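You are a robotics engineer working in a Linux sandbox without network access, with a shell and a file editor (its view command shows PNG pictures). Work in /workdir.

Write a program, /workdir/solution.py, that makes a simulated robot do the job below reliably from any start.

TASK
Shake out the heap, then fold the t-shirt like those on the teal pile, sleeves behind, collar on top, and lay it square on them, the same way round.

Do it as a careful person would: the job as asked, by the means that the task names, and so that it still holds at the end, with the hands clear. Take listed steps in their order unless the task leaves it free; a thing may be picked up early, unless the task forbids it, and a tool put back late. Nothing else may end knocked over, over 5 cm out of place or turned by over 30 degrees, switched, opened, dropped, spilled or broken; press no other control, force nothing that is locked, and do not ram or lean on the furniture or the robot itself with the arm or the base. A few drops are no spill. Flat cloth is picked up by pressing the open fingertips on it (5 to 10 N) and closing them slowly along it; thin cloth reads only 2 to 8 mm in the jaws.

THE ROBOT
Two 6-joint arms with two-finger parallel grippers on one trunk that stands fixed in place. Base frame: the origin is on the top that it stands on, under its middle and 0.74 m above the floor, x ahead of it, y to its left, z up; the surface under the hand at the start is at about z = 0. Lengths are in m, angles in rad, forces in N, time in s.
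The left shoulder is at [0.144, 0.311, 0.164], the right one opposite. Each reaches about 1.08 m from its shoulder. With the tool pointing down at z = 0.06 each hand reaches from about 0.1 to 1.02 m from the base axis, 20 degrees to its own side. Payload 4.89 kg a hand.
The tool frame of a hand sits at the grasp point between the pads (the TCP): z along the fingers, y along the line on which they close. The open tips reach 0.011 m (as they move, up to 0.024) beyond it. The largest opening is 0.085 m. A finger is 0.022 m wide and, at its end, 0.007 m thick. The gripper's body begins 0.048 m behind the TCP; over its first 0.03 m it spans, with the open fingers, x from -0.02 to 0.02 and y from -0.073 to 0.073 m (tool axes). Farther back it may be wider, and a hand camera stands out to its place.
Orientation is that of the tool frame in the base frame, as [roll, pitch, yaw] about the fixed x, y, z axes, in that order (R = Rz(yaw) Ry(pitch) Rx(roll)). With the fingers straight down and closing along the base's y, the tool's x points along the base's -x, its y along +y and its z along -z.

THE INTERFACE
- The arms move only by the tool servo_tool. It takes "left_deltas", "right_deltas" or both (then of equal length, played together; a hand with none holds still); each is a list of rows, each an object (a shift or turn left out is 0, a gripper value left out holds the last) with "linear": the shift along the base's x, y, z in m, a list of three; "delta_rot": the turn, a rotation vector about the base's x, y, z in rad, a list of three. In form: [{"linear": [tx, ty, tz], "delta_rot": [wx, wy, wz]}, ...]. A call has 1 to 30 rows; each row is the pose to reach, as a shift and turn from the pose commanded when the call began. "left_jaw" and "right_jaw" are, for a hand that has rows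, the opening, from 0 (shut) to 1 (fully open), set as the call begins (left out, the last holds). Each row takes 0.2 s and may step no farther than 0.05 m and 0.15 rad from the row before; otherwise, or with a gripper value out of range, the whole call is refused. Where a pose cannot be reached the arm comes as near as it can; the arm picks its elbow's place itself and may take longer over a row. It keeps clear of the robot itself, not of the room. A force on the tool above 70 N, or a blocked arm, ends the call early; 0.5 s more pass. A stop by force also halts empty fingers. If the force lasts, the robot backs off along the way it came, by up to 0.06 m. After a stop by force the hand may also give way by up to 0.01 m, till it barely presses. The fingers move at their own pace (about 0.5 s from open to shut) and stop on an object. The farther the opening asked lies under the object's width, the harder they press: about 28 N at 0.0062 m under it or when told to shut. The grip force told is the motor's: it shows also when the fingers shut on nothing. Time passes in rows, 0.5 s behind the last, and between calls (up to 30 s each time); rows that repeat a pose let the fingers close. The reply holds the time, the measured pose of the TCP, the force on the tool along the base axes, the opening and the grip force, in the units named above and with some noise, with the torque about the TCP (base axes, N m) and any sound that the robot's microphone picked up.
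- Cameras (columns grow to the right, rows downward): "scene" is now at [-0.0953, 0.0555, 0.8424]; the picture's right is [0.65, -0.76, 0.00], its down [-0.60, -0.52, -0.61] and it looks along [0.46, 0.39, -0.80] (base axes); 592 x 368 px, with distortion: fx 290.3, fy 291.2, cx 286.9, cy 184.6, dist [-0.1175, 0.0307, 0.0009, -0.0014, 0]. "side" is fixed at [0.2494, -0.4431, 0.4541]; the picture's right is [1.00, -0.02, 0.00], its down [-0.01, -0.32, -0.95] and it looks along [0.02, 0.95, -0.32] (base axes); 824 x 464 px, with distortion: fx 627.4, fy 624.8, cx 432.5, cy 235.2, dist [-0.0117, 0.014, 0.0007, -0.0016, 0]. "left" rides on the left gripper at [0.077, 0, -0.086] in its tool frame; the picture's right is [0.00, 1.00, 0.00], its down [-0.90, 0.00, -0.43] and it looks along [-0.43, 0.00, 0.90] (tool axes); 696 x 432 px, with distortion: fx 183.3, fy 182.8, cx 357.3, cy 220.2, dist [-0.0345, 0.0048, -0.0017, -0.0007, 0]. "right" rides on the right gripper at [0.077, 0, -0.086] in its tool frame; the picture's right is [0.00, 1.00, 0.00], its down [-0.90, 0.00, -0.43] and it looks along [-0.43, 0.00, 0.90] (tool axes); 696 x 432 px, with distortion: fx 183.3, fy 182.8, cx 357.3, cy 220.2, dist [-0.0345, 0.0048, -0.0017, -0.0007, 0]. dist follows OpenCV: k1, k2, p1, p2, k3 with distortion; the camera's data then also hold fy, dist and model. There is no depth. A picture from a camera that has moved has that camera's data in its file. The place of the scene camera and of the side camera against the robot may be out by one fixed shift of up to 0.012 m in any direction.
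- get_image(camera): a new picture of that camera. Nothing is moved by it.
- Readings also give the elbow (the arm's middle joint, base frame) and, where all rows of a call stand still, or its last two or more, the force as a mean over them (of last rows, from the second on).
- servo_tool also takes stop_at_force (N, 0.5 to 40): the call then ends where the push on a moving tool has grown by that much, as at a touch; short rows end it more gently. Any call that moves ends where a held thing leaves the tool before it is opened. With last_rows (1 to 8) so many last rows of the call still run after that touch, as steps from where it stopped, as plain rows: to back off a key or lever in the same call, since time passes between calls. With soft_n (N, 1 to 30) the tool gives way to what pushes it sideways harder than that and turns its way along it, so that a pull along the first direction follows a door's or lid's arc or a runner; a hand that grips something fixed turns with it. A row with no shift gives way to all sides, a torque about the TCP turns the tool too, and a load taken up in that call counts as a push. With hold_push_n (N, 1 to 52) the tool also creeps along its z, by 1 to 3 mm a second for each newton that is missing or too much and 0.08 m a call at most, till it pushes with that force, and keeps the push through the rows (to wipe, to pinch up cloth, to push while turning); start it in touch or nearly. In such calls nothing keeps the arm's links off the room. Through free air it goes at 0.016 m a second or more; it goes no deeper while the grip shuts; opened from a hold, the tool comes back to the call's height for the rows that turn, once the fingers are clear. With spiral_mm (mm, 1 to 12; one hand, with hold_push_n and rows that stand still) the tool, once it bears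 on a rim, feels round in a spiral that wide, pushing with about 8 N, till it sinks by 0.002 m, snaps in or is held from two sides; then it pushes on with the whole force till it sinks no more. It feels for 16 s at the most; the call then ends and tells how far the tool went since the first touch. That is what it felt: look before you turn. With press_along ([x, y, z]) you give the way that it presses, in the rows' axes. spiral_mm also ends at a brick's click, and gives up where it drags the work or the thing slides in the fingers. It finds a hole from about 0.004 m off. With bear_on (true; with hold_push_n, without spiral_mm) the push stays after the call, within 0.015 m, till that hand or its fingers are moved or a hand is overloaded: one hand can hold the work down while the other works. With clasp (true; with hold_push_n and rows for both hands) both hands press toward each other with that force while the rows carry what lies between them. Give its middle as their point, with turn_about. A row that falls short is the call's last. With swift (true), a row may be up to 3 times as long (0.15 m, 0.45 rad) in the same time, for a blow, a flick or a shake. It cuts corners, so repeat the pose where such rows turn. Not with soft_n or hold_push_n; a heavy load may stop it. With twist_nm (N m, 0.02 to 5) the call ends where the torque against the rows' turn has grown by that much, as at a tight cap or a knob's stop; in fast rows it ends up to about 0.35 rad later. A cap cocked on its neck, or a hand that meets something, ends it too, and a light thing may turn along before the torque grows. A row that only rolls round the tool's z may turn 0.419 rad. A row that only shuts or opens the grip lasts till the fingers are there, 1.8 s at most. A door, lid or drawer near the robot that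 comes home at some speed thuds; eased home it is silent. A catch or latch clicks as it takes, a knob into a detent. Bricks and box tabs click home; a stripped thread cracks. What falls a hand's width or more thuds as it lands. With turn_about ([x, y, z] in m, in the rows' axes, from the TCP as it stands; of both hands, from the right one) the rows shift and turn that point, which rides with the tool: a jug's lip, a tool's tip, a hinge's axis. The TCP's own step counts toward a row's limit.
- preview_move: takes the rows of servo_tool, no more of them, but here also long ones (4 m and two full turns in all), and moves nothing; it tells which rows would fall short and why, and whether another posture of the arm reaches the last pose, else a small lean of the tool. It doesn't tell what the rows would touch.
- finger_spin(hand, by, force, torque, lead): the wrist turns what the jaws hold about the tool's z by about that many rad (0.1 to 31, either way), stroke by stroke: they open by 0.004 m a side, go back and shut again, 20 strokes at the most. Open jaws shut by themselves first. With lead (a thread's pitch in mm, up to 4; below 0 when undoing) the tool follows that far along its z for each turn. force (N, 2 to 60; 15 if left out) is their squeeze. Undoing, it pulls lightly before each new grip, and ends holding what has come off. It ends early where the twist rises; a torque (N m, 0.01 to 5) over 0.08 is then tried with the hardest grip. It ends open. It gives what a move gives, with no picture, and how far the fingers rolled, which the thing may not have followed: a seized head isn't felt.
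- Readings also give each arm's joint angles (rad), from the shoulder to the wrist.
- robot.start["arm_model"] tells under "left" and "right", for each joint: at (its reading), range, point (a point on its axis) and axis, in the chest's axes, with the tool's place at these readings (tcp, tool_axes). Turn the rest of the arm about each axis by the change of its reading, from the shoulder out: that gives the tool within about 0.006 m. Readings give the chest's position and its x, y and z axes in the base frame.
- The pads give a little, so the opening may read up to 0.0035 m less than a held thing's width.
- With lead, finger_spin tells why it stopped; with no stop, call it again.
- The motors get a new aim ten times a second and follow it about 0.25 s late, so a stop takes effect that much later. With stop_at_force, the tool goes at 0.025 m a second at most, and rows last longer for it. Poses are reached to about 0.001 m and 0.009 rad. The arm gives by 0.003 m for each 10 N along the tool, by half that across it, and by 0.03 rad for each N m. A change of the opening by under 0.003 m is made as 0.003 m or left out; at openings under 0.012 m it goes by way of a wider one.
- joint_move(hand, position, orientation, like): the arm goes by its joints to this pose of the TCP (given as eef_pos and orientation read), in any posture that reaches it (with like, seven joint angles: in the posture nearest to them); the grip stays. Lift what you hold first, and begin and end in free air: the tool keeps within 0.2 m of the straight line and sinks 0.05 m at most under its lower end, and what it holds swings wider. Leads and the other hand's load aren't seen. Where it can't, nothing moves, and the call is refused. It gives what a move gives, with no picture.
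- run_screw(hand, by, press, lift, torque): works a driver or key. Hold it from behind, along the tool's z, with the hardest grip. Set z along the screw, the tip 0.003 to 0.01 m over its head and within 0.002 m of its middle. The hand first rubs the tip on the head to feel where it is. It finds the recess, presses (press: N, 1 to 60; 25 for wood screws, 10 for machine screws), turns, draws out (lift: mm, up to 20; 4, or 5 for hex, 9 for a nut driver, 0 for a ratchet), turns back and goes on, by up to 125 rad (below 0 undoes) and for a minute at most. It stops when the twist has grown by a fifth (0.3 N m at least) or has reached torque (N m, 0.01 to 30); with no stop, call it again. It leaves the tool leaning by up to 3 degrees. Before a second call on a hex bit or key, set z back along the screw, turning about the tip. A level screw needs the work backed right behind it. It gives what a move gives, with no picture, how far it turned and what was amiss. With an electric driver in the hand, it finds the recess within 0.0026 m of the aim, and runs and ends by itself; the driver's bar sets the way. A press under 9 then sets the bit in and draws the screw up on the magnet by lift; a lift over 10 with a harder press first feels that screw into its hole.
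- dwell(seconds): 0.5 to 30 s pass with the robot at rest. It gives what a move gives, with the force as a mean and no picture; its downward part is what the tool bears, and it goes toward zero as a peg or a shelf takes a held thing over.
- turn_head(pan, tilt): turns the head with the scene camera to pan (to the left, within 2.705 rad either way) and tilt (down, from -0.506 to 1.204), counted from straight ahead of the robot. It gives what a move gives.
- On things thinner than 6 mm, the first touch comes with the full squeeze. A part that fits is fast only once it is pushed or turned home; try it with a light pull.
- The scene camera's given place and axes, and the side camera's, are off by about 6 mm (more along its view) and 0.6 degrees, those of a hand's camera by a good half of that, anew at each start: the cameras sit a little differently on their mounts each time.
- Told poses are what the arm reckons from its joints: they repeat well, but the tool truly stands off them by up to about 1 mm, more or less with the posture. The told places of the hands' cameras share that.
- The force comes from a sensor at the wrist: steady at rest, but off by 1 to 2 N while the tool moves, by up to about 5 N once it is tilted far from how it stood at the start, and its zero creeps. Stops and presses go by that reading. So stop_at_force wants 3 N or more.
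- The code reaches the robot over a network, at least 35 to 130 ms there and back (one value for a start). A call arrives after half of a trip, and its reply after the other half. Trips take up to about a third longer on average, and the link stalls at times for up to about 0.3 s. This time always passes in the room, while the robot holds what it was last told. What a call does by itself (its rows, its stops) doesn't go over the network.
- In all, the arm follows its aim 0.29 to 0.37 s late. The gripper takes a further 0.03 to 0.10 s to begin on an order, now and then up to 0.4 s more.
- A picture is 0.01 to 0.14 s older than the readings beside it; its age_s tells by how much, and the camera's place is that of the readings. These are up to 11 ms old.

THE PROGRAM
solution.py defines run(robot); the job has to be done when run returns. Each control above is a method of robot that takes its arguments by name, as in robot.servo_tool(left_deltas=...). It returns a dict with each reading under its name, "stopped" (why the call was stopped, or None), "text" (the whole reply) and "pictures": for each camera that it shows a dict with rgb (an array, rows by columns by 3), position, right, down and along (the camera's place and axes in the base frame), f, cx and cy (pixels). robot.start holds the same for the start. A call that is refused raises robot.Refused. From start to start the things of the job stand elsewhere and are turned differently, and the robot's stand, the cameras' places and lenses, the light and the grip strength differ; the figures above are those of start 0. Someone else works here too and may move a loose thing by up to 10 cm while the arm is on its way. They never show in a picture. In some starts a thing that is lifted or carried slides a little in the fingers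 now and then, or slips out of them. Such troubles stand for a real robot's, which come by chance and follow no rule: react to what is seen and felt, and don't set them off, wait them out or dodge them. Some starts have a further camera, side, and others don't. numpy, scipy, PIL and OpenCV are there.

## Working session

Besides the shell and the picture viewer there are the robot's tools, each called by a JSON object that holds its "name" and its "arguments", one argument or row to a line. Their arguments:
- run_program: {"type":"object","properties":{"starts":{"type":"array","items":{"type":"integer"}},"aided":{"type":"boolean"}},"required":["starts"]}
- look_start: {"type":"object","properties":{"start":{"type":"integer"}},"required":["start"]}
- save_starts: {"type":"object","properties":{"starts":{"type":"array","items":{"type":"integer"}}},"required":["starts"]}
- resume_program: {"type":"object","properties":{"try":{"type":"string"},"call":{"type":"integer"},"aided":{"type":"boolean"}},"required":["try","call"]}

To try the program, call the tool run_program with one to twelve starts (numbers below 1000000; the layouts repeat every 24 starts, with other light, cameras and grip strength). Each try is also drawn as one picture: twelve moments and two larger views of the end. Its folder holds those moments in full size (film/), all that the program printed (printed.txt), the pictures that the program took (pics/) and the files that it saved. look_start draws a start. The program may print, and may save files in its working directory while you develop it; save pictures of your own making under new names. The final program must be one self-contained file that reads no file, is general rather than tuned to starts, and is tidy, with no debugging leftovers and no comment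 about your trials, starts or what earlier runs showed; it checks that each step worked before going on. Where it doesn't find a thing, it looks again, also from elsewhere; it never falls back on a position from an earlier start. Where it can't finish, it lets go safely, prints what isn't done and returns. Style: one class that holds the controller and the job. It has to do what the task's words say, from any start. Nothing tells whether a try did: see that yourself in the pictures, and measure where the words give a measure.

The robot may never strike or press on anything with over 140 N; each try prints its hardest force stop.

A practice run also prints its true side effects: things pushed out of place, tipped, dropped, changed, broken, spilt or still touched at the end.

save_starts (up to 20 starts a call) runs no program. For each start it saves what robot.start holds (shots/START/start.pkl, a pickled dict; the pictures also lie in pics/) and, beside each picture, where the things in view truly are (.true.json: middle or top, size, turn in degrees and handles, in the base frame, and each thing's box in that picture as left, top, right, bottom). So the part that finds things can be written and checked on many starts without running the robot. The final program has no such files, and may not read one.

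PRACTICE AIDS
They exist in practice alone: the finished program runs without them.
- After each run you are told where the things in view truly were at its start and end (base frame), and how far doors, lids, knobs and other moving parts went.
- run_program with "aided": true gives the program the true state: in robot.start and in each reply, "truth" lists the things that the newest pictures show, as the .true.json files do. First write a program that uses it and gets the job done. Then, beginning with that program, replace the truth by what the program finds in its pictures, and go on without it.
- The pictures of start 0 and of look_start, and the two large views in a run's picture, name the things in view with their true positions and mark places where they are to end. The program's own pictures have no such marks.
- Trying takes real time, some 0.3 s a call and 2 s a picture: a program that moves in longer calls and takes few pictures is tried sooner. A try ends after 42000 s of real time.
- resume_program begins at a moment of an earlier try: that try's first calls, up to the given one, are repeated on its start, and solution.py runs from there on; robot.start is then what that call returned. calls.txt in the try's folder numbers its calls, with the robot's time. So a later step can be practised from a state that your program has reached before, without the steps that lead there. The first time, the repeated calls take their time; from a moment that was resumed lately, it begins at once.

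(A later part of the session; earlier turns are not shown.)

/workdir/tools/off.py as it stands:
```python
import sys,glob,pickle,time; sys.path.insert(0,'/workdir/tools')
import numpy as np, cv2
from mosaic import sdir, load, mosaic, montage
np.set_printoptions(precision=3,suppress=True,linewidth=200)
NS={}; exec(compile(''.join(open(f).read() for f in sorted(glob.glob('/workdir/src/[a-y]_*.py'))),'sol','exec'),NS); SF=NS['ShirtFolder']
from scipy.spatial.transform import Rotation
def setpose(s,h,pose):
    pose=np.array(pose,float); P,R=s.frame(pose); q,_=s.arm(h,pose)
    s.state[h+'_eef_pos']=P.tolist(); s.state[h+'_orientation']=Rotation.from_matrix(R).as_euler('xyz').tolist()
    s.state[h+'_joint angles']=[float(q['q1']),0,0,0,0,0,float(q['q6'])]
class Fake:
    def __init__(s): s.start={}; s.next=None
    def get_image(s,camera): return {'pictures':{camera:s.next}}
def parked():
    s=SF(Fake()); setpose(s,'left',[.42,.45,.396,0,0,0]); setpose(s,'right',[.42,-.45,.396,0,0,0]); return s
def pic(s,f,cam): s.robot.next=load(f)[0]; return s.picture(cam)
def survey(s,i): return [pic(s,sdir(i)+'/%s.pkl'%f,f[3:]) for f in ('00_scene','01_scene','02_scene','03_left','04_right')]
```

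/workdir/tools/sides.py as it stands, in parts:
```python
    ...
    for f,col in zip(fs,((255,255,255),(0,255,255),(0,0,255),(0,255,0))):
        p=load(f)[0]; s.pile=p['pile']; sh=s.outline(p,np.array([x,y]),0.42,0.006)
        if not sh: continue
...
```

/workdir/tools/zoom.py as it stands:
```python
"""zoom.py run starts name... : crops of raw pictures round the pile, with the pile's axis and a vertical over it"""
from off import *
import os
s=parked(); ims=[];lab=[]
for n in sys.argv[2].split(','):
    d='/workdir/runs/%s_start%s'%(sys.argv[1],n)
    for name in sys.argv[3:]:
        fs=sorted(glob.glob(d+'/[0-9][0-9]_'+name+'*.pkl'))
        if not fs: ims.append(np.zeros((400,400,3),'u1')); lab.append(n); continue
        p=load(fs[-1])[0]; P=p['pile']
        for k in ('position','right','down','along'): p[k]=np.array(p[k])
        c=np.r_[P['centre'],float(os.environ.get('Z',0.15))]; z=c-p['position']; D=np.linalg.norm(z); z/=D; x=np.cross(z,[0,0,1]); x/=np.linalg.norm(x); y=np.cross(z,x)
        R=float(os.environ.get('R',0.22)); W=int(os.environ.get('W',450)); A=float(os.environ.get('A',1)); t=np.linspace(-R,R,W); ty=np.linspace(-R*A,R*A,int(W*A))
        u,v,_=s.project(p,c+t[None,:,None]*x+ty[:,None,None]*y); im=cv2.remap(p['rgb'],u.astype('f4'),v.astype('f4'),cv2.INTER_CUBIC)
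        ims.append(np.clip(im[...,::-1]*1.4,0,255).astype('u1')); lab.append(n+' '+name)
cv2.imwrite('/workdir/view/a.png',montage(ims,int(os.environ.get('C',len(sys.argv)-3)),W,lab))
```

```bash
cd /workdir; W=470 C=4 tools/py tools/fin.py 026; grep -H -E "^(CHECK|FAIL|SIZE|VARIANT)" runs/026*/log.txt | sed 's/runs.026_start//;s/.log.txt//' | cut -c1-200
```

```text
1008 top 1 bot 2 L 14 R 23 cam h 0.38 off 0.00
1011 top -4 bot 5 L 6 R 18 cam h 0.38 off 0.00
1012 top -4 bot 14 L 32 R 4 cam h 0.38 off 0.00
1015 top 4 bot 6 L 23 R 3 cam h 0.38 off 0.00
1016 top -3 bot 5 L 15 R 10 cam h 0.38 off 0.01
1017 top 1 bot 7 L 5 R 4 cam h 0.38 off 0.00
1027 top 9 bot 5 L 17 R -4 cam h 0.38 off 0.00
1028 top -1 bot 5 L 6 R 25 cam h 0.37 off 0.01
1029 top -1 bot 10 L 21 R 10 cam h 0.39 off 0.00
1031 top 2 bot 10 L 0 R 24 cam h 0.38 off 0.00
1008:VARIANT (0.07, -0.007)
1008:SIZE fold_side [0.438 0.316]
1008:SIZE halve [0.438 0.187]
1008:SIZE stack [0.231 0.192]
1008:CHECK 224.7 over 0.023 along [-0.013 -0.011 -0.007 -0.017 -0.011] left [0.023 0.015 0.014 0.024 0.024] scores [0.842 0.904 0.92  0.966 0.974]
1008:FAIL check 224.7 the shirt sticks out over the pile
1008:CHECK 229.3 over 0.023 along [-0.013 -0.012 -0.008 -0.018 -0.012] left [0.023 0.016 0.014 0.024 0.024] scores [0.853 0.902 0.917 0.964 0.975]
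1008:FAIL check 229.3 the shirt sticks out over the pile
1008:CHECK 232.8 over 0.023 along [-0.013 -0.011 -0.008 -0.017 -0.012] left [0.023 0.016 0.014 0.024 0.024] scores [0.846 0.903 0.917 0.963 0.974]
1011:VARIANT (0.07, -0.007)
1011:SIZE fold_side [0.445 0.33 ]
1011:SIZE halve [0.447 0.171]
1011:SIZE stack [0.222 0.17 ]
1011:CHECK 226.9 over 0.016 along [-0.006 -0.005 -0.003 -0.009 -0.007] left [ 0.002 -0.001 -0.003  0.006  0.002] scores [0.82  0.971 0.961 0.968 0.974]
1012:VARIANT (0.045, -0.004)
1012:SIZE fold_side [0.434 0.329]
1012:SIZE halve [0.434 0.183]
1012:SIZE stack [0.218 0.182]
1012:CHECK 224.6 over 0.034 along [-0.016 -0.017 -0.007 -0.026 -0.014] left [0.019 0.01  0.01  0.024 0.023] scores [0.6   0.83  0.886 0.873 0.952]
1012:FAIL check 224.6 the shirt sticks out over the pile
1012:CHECK 228.4 over 0.034 along [-0.016 -0.017 -0.007 -0.025 -0.014] left [0.019 0.01  0.009 0.024 0.023] scores [0.588 0.835 0.882 0.868 0.954]
1012:FAIL check 228.4 the shirt sticks out over the pile
1012:CHECK 232.3 over 0.034 along [-0.016 -0.017 -0.007 -0.026 -0.014] left [0.019 0.009 0.009 0.024 0.022] scores [0.585 0.836 0.883 0.865 0.957]
1013:VARIANT (0.07, -0.007)
1013:SIZE fold_side [0.44  0.298]
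1013:SIZE halve [0.439 0.197]
1013:FAIL halve 173.8 the cloth lies out of the hands' reach
1013:SIZE halve [0.439 0.197]
1013:FAIL halve 177.8 the cloth lies out of the hands' reach
1015:VARIANT (0.045, -0.004)
1015:SIZE fold_side [0.438 0.328]
1015:SIZE halve [0.44  0.182]
1015:SIZE stack [0.226 0.184]
1015:CHECK 235.5 over 0.025 along [-0.009 -0.011 -0.002 -0.014 -0.004] left [0.019 0.012 0.012 0.02  0.021] scores [0.84  0.888 0.945 0.914 0.946]
1015:FAIL check 235.5 the shirt sticks out over the pile
1015:CHECK 239.2 over 0.025 along [-0.009 -0.011 -0.002 -0.014 -0.004] left [0.019 0.012 0.012 0.02  0.021] scores [0.842 0.886 0.947 0.917 0.951]
1015:FAIL check 239.2 the shirt sticks out over the pile
1015:CHECK 242.8 over 0.025 along [-0.009 -0.011 -0.002 -0.014 -0.004] left [0.019 0.012 0.012 0.02  0.021] scores [0.841 0.887 0.948 0.917 0.953]
1016:VARIANT (0.07, -0.007)
1016:SIZE fold_side [0.444 0.275]
1016:SIZE halve [0.444 0.181]
1016:SIZE stack [0.237 0.186]
1016:CHECK 227.6 over 0.016 along [-0.013 -0.013 -0.008 -0.018 -0.01 ] left [0.016 0.009 0.008 0.018 0.017] scores [0.748 0.933 0.961 0.905 0.959]
1017:VARIANT (0.045, -0.004)
1017:SIZE fold_side [0.445 0.34 ]
1017:SIZE halve [0.444 0.175]
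1017:SIZE stack [0.226 0.176]
1017:CHECK 233.2 over 0.008 along [-0.009 -0.012 -0.004 -0.014 -0.003] left [ 0.006 -0.001 -0.003  0.007  0.007] scores [0.773 0.97  0.935 0.965 0.959]
1025:VARIANT (0.07, -0.007)
1025:FAIL survey 29.0 the left hand fell short of its goal
1025:FAIL survey 36.9 the left hand fell short of its goal
1027:VARIANT (0.045, -0.004)
1027:SIZE fold_side [0.427 0.315]
1027:SIZE halve [0.428 0.17 ]
1027:SIZE stack [0.224 0.171]
1027:CHECK 229.7 over 0.019 along [-0.009 -0.011 -0.001 -0.017 -0.006] left [ 0.008 -0.001 -0.004  0.013  0.011] scores [0.662 0.93  0.906 0.89  0.959]
1028:VARIANT (0.045, -0.004)
1028:SIZE fold_side [0.439 0.329]
1028:SIZE halve [0.432 0.181]
1028:SIZE stack [0.225 0.189]
1028:CHECK 197.2 over 0.025 along [-0.002 -0.002  0.001 -0.003 -0.004] left [0.009 0.01  0.01  0.009 0.007] scores [0.884 0.958 0.968 0.948 0.974]
1028:FAIL check 197.2 the shirt sticks out over the pile
1028:CHECK 201.8 over 0.025 along [-0.003 -0.002  0.001 -0.004 -0.005] left [0.009 0.01  0.01  0.009 0.007] scores [0.88  0.958 0.967 0.947 0.977]
1028:FAIL check 201.8 the shirt sticks out over the pile
1028:CHECK 206.0 over 0.025 along [-0.002 -0.001  0.002 -0.003 -0.004] left [0.009 0.01  0.01  0.009 0.007] scores [0.879 0.959 0.971 0.952 0.972]
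1029:VARIANT (0.07, -0.007)
1029:SIZE fold_side [0.445 0.32 ]
1029:SIZE halve [0.446 0.18 ]
1029:SIZE stack [0.225 0.188]
1029:CHECK 295.2 over 0.022 along [-0.007 -0.009 -0.005 -0.012 -0.005] left [ 0.001 -0.003 -0.003  0.001  0.002] scores [0.859 0.976 0.959 0.967 0.964]
1029:FAIL check 295.2 the shirt sticks out over the pile
1029:CHECK 299.9 over 0.022 along [-0.008 -0.009 -0.005 -0.012 -0.005] left [ 0.001 -0.003 -0.003  0.002  0.002] scores [0.867 0.975 0.961 0.969 0.965]
1029:FAIL check 299.9 the shirt sticks out over the pile
1029:CHECK 303.6 over 0.024 along [-0.007 -0.009 -0.004 -0.011 -0.005] left [ 0.001 -0.003 -0.003  0.002  0.002] scores [0.871 0.973 0.96  0.963 0.965]
1031:VARIANT (0.045, -0.004)
1031:SIZE fold_side [0.443 0.327]
1031:SIZE halve [0.444 0.17 ]
1031:SIZE stack [0.234 0.18 ]
1031:CHECK 233.9 over 0.025 along [-0.013 -0.011 -0.008 -0.015 -0.011] left [ 0.003  0.    -0.002  0.004  0.003] scores [0.899 0.952 0.931 0.935 0.969]
1031:FAIL check 233.9 the shirt sticks out over the pile
1031:CHECK 237.9 over 0.025 along [-0.013 -0.011 -0.008 -0.015 -0.011] left [ 0.003  0.    -0.003  0.004  0.003] scores [0.901 0.952 0.923 0.938 0.971]
1031:FAIL check 237.9 the shirt sticks out over the pile
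1031:CHECK 241.9 over 0.025 along [-0.013 -0.011 -0.008 -0.015 -0.011] left [ 0.003  0.    -0.003  0.004  0.003] scores [0.901 0.952 0.923 0.941 0.969]
```

View /workdir/view/a.png

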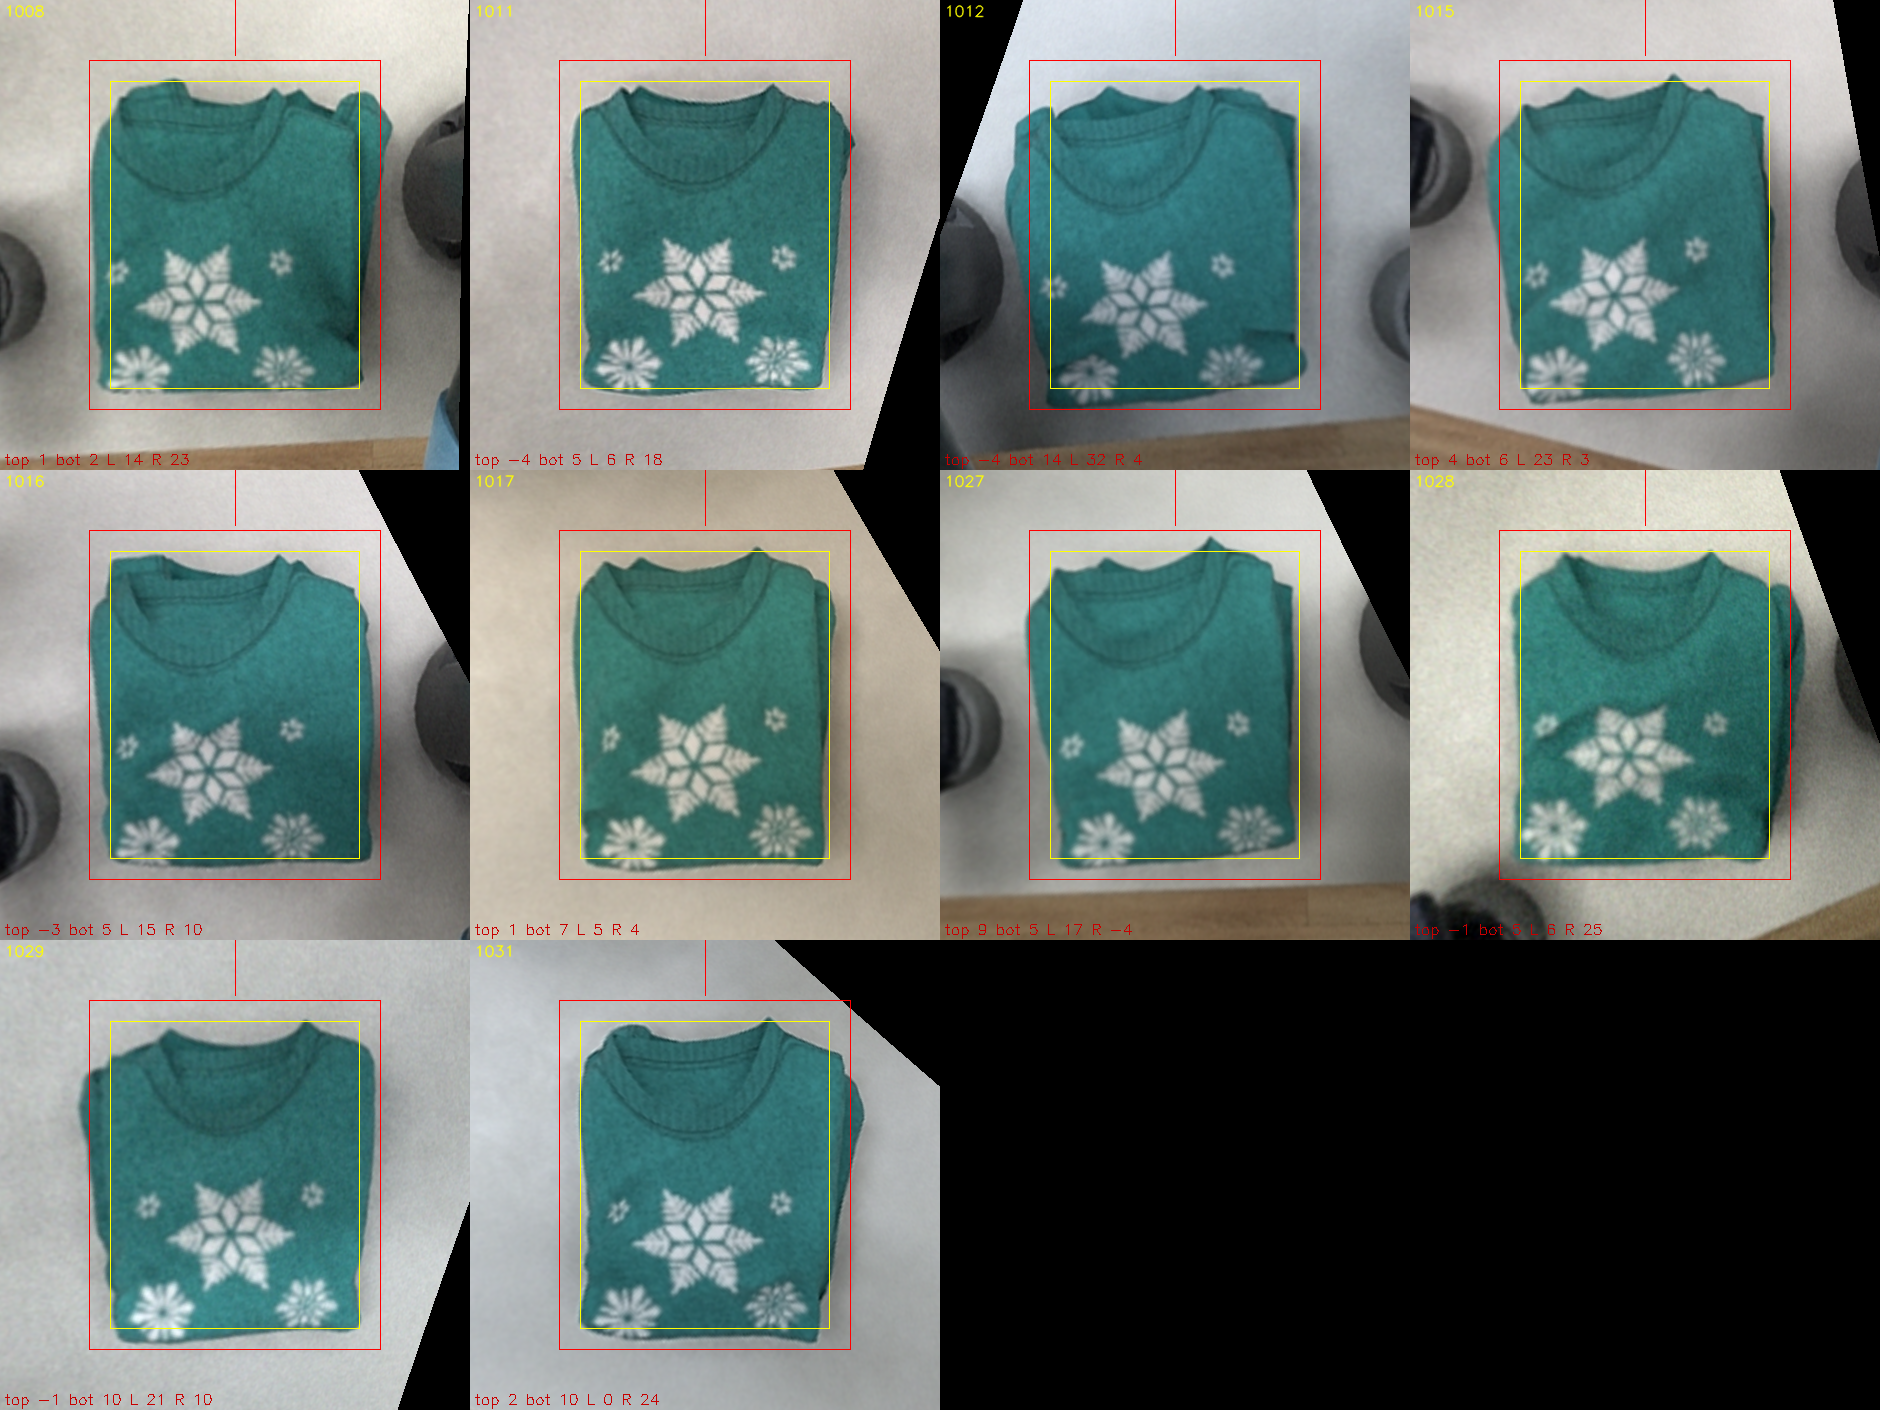

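```bash
cd /workdir && sed -i 's/sh=s.outline(p,np.array(\[x,y\]),0.42,0.006)/sh=s.outline([p],np.array([x,y]),0.006)/; s/g(.fold_sides_look.)/g("fold_side*_look")/' tools/sides.py && tools/py tools/sides.py 026; cp view/a.png view/b.png; R=0.26 tools/py tools/v.py 026 1008,1011,1012,1015,1016,1017,1027,1028,1029,1031,1013 470 4 halve_look#-1
```

```text
1008   91/ -89   92/ -94   90/ -92   92/ -90   88/ -90   85/ -90
1011   75/ -90   81/ -91   80/ -90   81/ -88   83/ -85   84/ -84
1012   93/ -84   92/ -89   89/ -90   88/ -93   84/ -93   81/ -90
1013   82/ -99   84/-103   85/-105   88/-105   91/ -95   89/ -88
1015   90/ -87   89/ -90   87/ -87   88/ -83   87/ -83   85/ -76
1016   72/ -96   75/-100   77/-102   78/-103   77/ -92   78/ -92
1017   79/ -84   84/ -86   80/ -87   81/ -89   80/ -90   82/ -89
1027   82/ -85   85/ -85   82/ -84   83/ -84   83/ -83   82/ -81
1028   77/ -87   85/ -94   85/ -91   86/ -94   86/ -94   85/ -90
1029   82/ -95   81/ -93   82/ -93   86/ -92   87/ -90   87/ -86
1031   81/ -86   82/ -85   81/ -86   82/ -86   86/ -83   85/ -78
```

View /workdir/view/b.png

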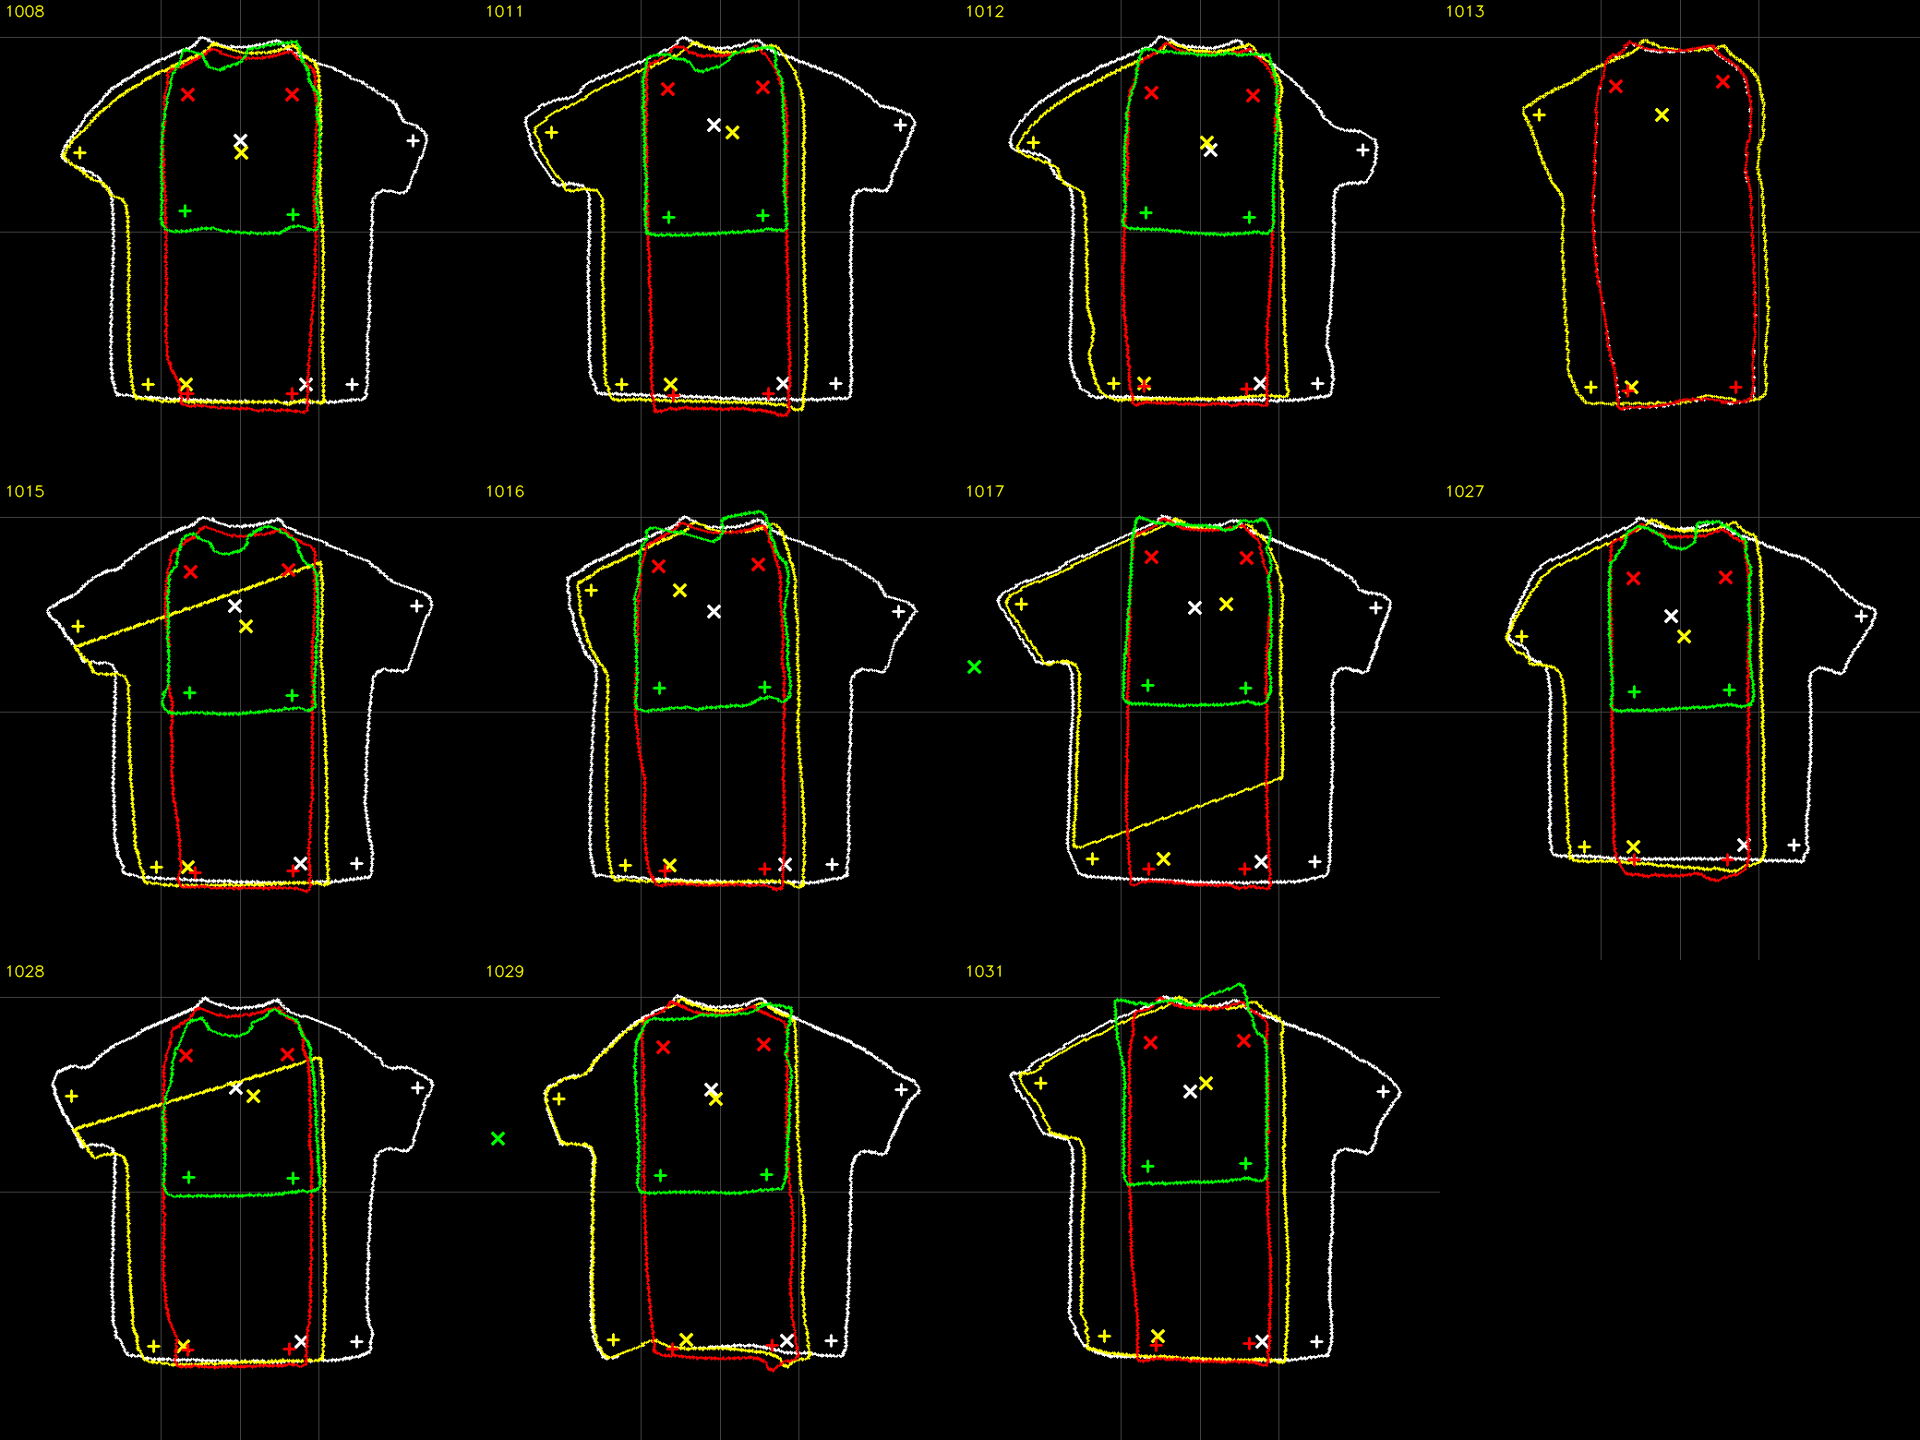

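View /workdir/view/a.png

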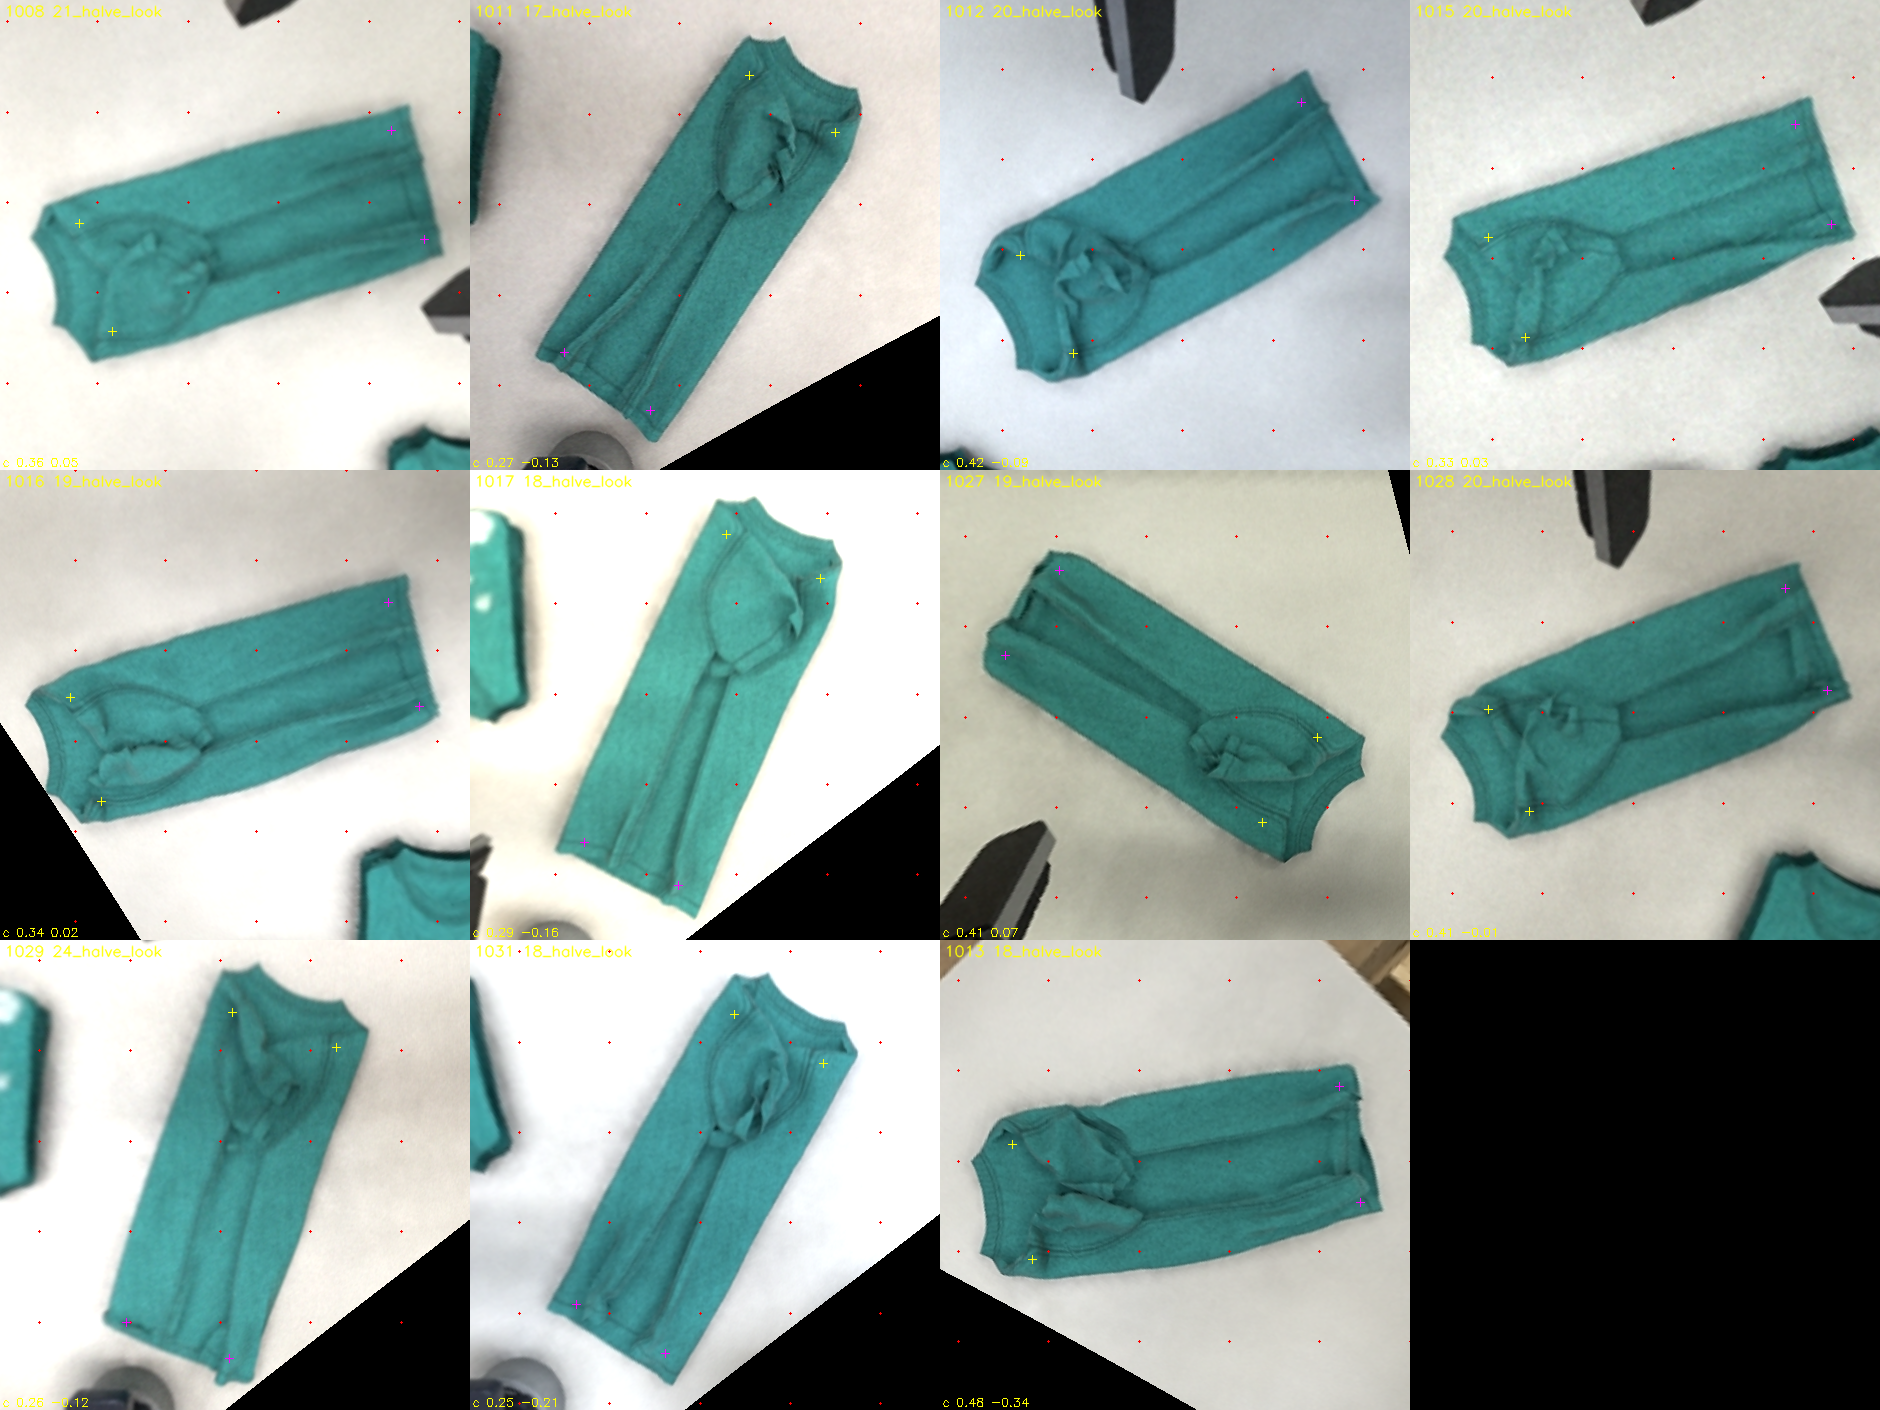

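```bash
cd /workdir && O=b tools/py tools/v.py 026 1008,1012,1031,1027 620 3 r:stack_hangle r:stack_hangri r:stack_hangsi; Z=0.04 R=0.17 A=0.62 W=470 C=4 tools/py tools/zoom.py 026 1008,1011,1012,1015,1016,1017,1027,1028,1029,1031 check_endsi check_endsc; cut -c1-220 runs/026_start1025/log.txt; grep -A2 -E "^(PLAN|PLACE|FLAT)" runs/026_start1013/log.txt | grep -v "^    " | cut -c1-200
```

```text
VARIANT (0.07, -0.007)
STEP survey 0.0 ()
    servo_tool 6 t 1.9 real 2 L [ 0.42   0.449  0.4    0.001  0.    -0.002] [0.1, 0.5, -0.3] 0.0852 R [ 0.42  -0.45   0.4   -0.    -0.002 -0.007] [-0.1, 0.3, 0.2] 0.0852 
    turn_head 0 t 3.3 real 1 L [ 0.42   0.45   0.4    0.001 -0.     0.   ] [0.1, 0.5, -0.4] 0.0852 R [ 0.42  -0.45   0.4   -0.001  0.     0.   ] [-0.5, 0.6, 0.2] 0.0852 
    turn_head 0 t 5.1 real 1 L [ 0.42   0.45   0.4    0.001 -0.     0.   ] [0.1, 0.4, -0.3] 0.0852 R [ 0.42  -0.45   0.4   -0.001  0.     0.   ] [-0.4, 0.8, 0.2] 0.0852 
    turn_head 0 t 6.9 real 2 L [ 0.42   0.45   0.4    0.001 -0.     0.   ] [0.2, 0.5, -0.4] 0.0852 R [ 0.42  -0.45   0.4   -0.001  0.     0.   ] [-0.3, 0.7, 0.4] 0.0852 
    turn_head 0 t 8.6 real 2 L [ 0.42   0.45   0.4    0.001 -0.     0.   ] [-0.1, 0.5, -0.5] 0.0852 R [ 0.42  -0.45   0.4   -0.001  0.     0.   ] [-0.6, 0.6, 0.7] 0.0852 
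    servo_tool 6 t 11.9 real 2 L [ 0.419  0.45   0.4    0.002 -0.     0.   ] [0.3, -0.2, -0.1] 0.0852 R [ 0.195 -0.21   0.256  0.501 -0.18   0.306] [-0.3, 1.4, 0.2] 0.0852 
BOX survey [ 0.106 -0.203] -0.036 [0.218 0.176]
    servo_tool 12 t 15.2 real 4 L [ 0.42   0.45   0.4    0.001 -0.     0.   ] [0.2, -0.4, -0.1] 0.0852 R [ 0.146 -0.247  0.25  -2.502 -0.009  0.   ] [0.6, -0.2, -0.5] 0.0852 
    servo_tool 6 t 18.2 real 2 L [ 0.42   0.45   0.4    0.001 -0.     0.   ] [-0.2, 0.4, 0.4] 0.0852 R [ 0.049 -0.278  0.258 -1.5   -0.35   0.004] [0.3, 0.0, 1.2] 0.0852 
    servo_tool 9 t 20.8 real 3 L [ 0.249 -0.127  0.26   1.499 -0.35  -0.008] [0.2, 0.2, 0.8] 0.0852 R [ 0.049 -0.278  0.258 -1.5   -0.35   0.002] [-0.2, 0.0, 0.9] 0.0852 
    servo_tool 14 t 24.5 real 4 L [ 0.233 -0.086  0.215  0.984 -0.32   0.053] [0.3, -0.2, 0.8] 0.0852 R [-0.003 -0.445  0.256 -1.49  -0.362 -0.27 ] [0.5, 0.5, 1.1] 0.0852 
    servo_tool 12 t 26.7 real 2 L [ 0.216 -0.079  0.212  0.782 -0.308  0.069] [0.1, 0.0, 0.2] 0.0852 R [-0.003 -0.448  0.256 -1.492 -0.363 -0.278] [0.7, -0.2, 1.1] 0.0852 
    servo_tool 12 t 29.0 real 3 L [ 0.227 -0.076  0.221  0.621 -0.295  0.088] [-0.1, -0.5, 1.1] 0.0852 R [-0.003 -0.452  0.258 -1.492 -0.363 -0.278] [0.3, -0.1, 1.1] 0.0852 
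FAIL survey 29.0 the left hand fell short of its goal
STEP let_go 29.0 ()
    servo_tool 5 t 30.9 real 2 L [ 0.227 -0.076  0.307  0.618 -0.294  0.088] [0.2, 0.1, -0.2] 0.042 R [-0.003 -0.451  0.343 -1.49  -0.359 -0.279] [0.4, -0.9, 0.8] 0.0424 
DONE let_go 30.9 
STEP survey 30.9 ()
    servo_tool 15 t 33.4 real 3 L [ 0.238 -0.046  0.311  0.586 -0.283  0.083] [0.6, -0.1, 1.2] 0.042 R [ 0.    -0.495  0.36  -1.381 -0.204 -0.355] [-0.9, -0.4, 1.2] 0.0424 
    servo_tool 10 t 36.0 real 3 L [ 0.358  0.284  0.371  0.19  -0.091  0.029] [-0.5, 0.1, 0.6] 0.042 R [ 0.364 -0.607  0.469 -0.092 -0.094 -0.004] [0.6, 0.3, 0.8] 0.0424 
    servo_tool 3 t 36.9 real 1 L [ 0.379  0.34   0.381  0.127 -0.06   0.024] [0.1, -0.9, -0.1] 0.042 R [ 0.365 -0.606  0.469 -0.09  -0.092 -0.004] [0.5, 0.0, 0.1] 0.0424 
FAIL survey 36.9 the left hand fell short of its goal
STEP let_go 36.9 ()
    servo_tool 5 t 38.5 real 1 L [ 0.379  0.339  0.465  0.128 -0.061  0.019] [0.5, 0.1, 0.0] 0.042 R [ 0.364 -0.606  0.554 -0.09  -0.088 -0.006] [-0.5, 0.0, 0.2] 0.0424 
DONE let_go 38.5 
PLACE [ 0.51 -0.26] -1.57 cpu 55
DONE survey 26.8 [array([0.329, 0.028]), np.float64(-2.5320268209836434), array([0.22 , 0.179]), np.float64(0.03682043602644061)]
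STEP take_off 26.8 ()
--
PLAN shake_out cost 1.0 apart 0.028
PLAN   left slack 0.041 [ 0.375 -0.356  0.005 -1.555 -0.064  0.249] [ 0.343 -0.304  0.04  -1.75   0.082  0.152] spin -11 leans 0.26 0.17
PLAN   right slack 0.037 [ 0.573 -0.396  0.003  1.258  0.019 -0.137] [ 0.703 -0.453  0.04   1.063  0.052 -0.029] spin -11 leans 0.14 0.06
--
PLAN turn_over cost 1.3 apart 0.032
PLAN   left slack 0.028 [ 0.528 -0.108 -0.002 -0.399  0.023  0.055] [ 0.372 -0.45   0.012 -0.     0.     0.48 ] spin 23 leans 0.06 0.48
PLAN   right slack 0.026 [ 0.779 -0.214 -0.002 -0.399  0.023  0.055] [ 0.648 -0.45   0.012 -0.     0.     0.06 ] spin 23 leans 0.06 0.06
--
FLAT (array([ 0.489, -0.327]), np.float64(-1.4372782740341488), np.float64(0.429729074531922))
AMISS (np.float64(0.0), np.float64(0.19422480200492584))
FLAT (array([ 0.489, -0.327]), np.float64(-1.4372782740341488), np.float64(0.429729074531922))
DONE spread_out 134.8 
PLAN fold_side cost 0.1 apart 0.054
PLAN   left slack 0.028 [ 0.662 -0.235 -0.001 -1.437  0.043  0.132] [ 0.503 -0.256  0.015 -1.437 -0.535 -0.072] spin 0 leans 0.14 0.54
PLAN   right slack 0.049 [ 0.652 -0.505 -0.002 -1.437  0.059  0.008] [ 0.59  -0.513  0.015 -1.437 -0.535 -0.072] spin 0 leans 0.06 0.54
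--
PLAN fold_side cost 0.3 apart 0.011
PLAN   left slack 0.046 [ 0.305 -0.229 -0.001 -1.437 -0.076  0.116] [ 0.45  -0.209  0.015 -1.437  0.535  0.072] spin 0 leans 0.14 0.54
PLAN   right slack 0.044 [ 0.41  -0.545 -0.002 -1.437 -0.059 -0.008] [ 0.458 -0.539  0.015 -1.437  0.535  0.072] spin 0 leans 0.06 0.54
--
PLAN halve cost 90.3 apart 0.017
PLAN   left slack -0.104 [ 0.454 -0.544  0.005  0.174 -0.619 -0.089] [ 0.391 -0.183  0.03   0.174 -0.276  0.433] spin 0 leans 0.63 0.51
PLAN   right slack 0.061 [ 0.582 -0.522 -0.001  0.174  0.133 -0.037] [ 0.519 -0.16   0.03   0.174  0.344  0.433] spin 0 leans 0.14 0.55
FAIL halve 173.8 the cloth lies out of the hands' reach
STEP let_go 173.8 ()
--
PLAN halve cost 90.7 apart 0.017
PLAN   left slack -0.105 [ 0.454 -0.545  0.005  0.174 -0.619 -0.089] [ 0.391 -0.182  0.03   0.174 -0.276  0.433] spin 0 leans 0.63 0.51
PLAN   right slack 0.061 [ 0.582 -0.522 -0.001  0.174  0.134 -0.037] [ 0.519 -0.16   0.03   0.174  0.344  0.433] spin 0 leans 0.14 0.55
FAIL halve 177.8 the cloth lies out of the hands' reach
STEP let_go 177.8 ()
```

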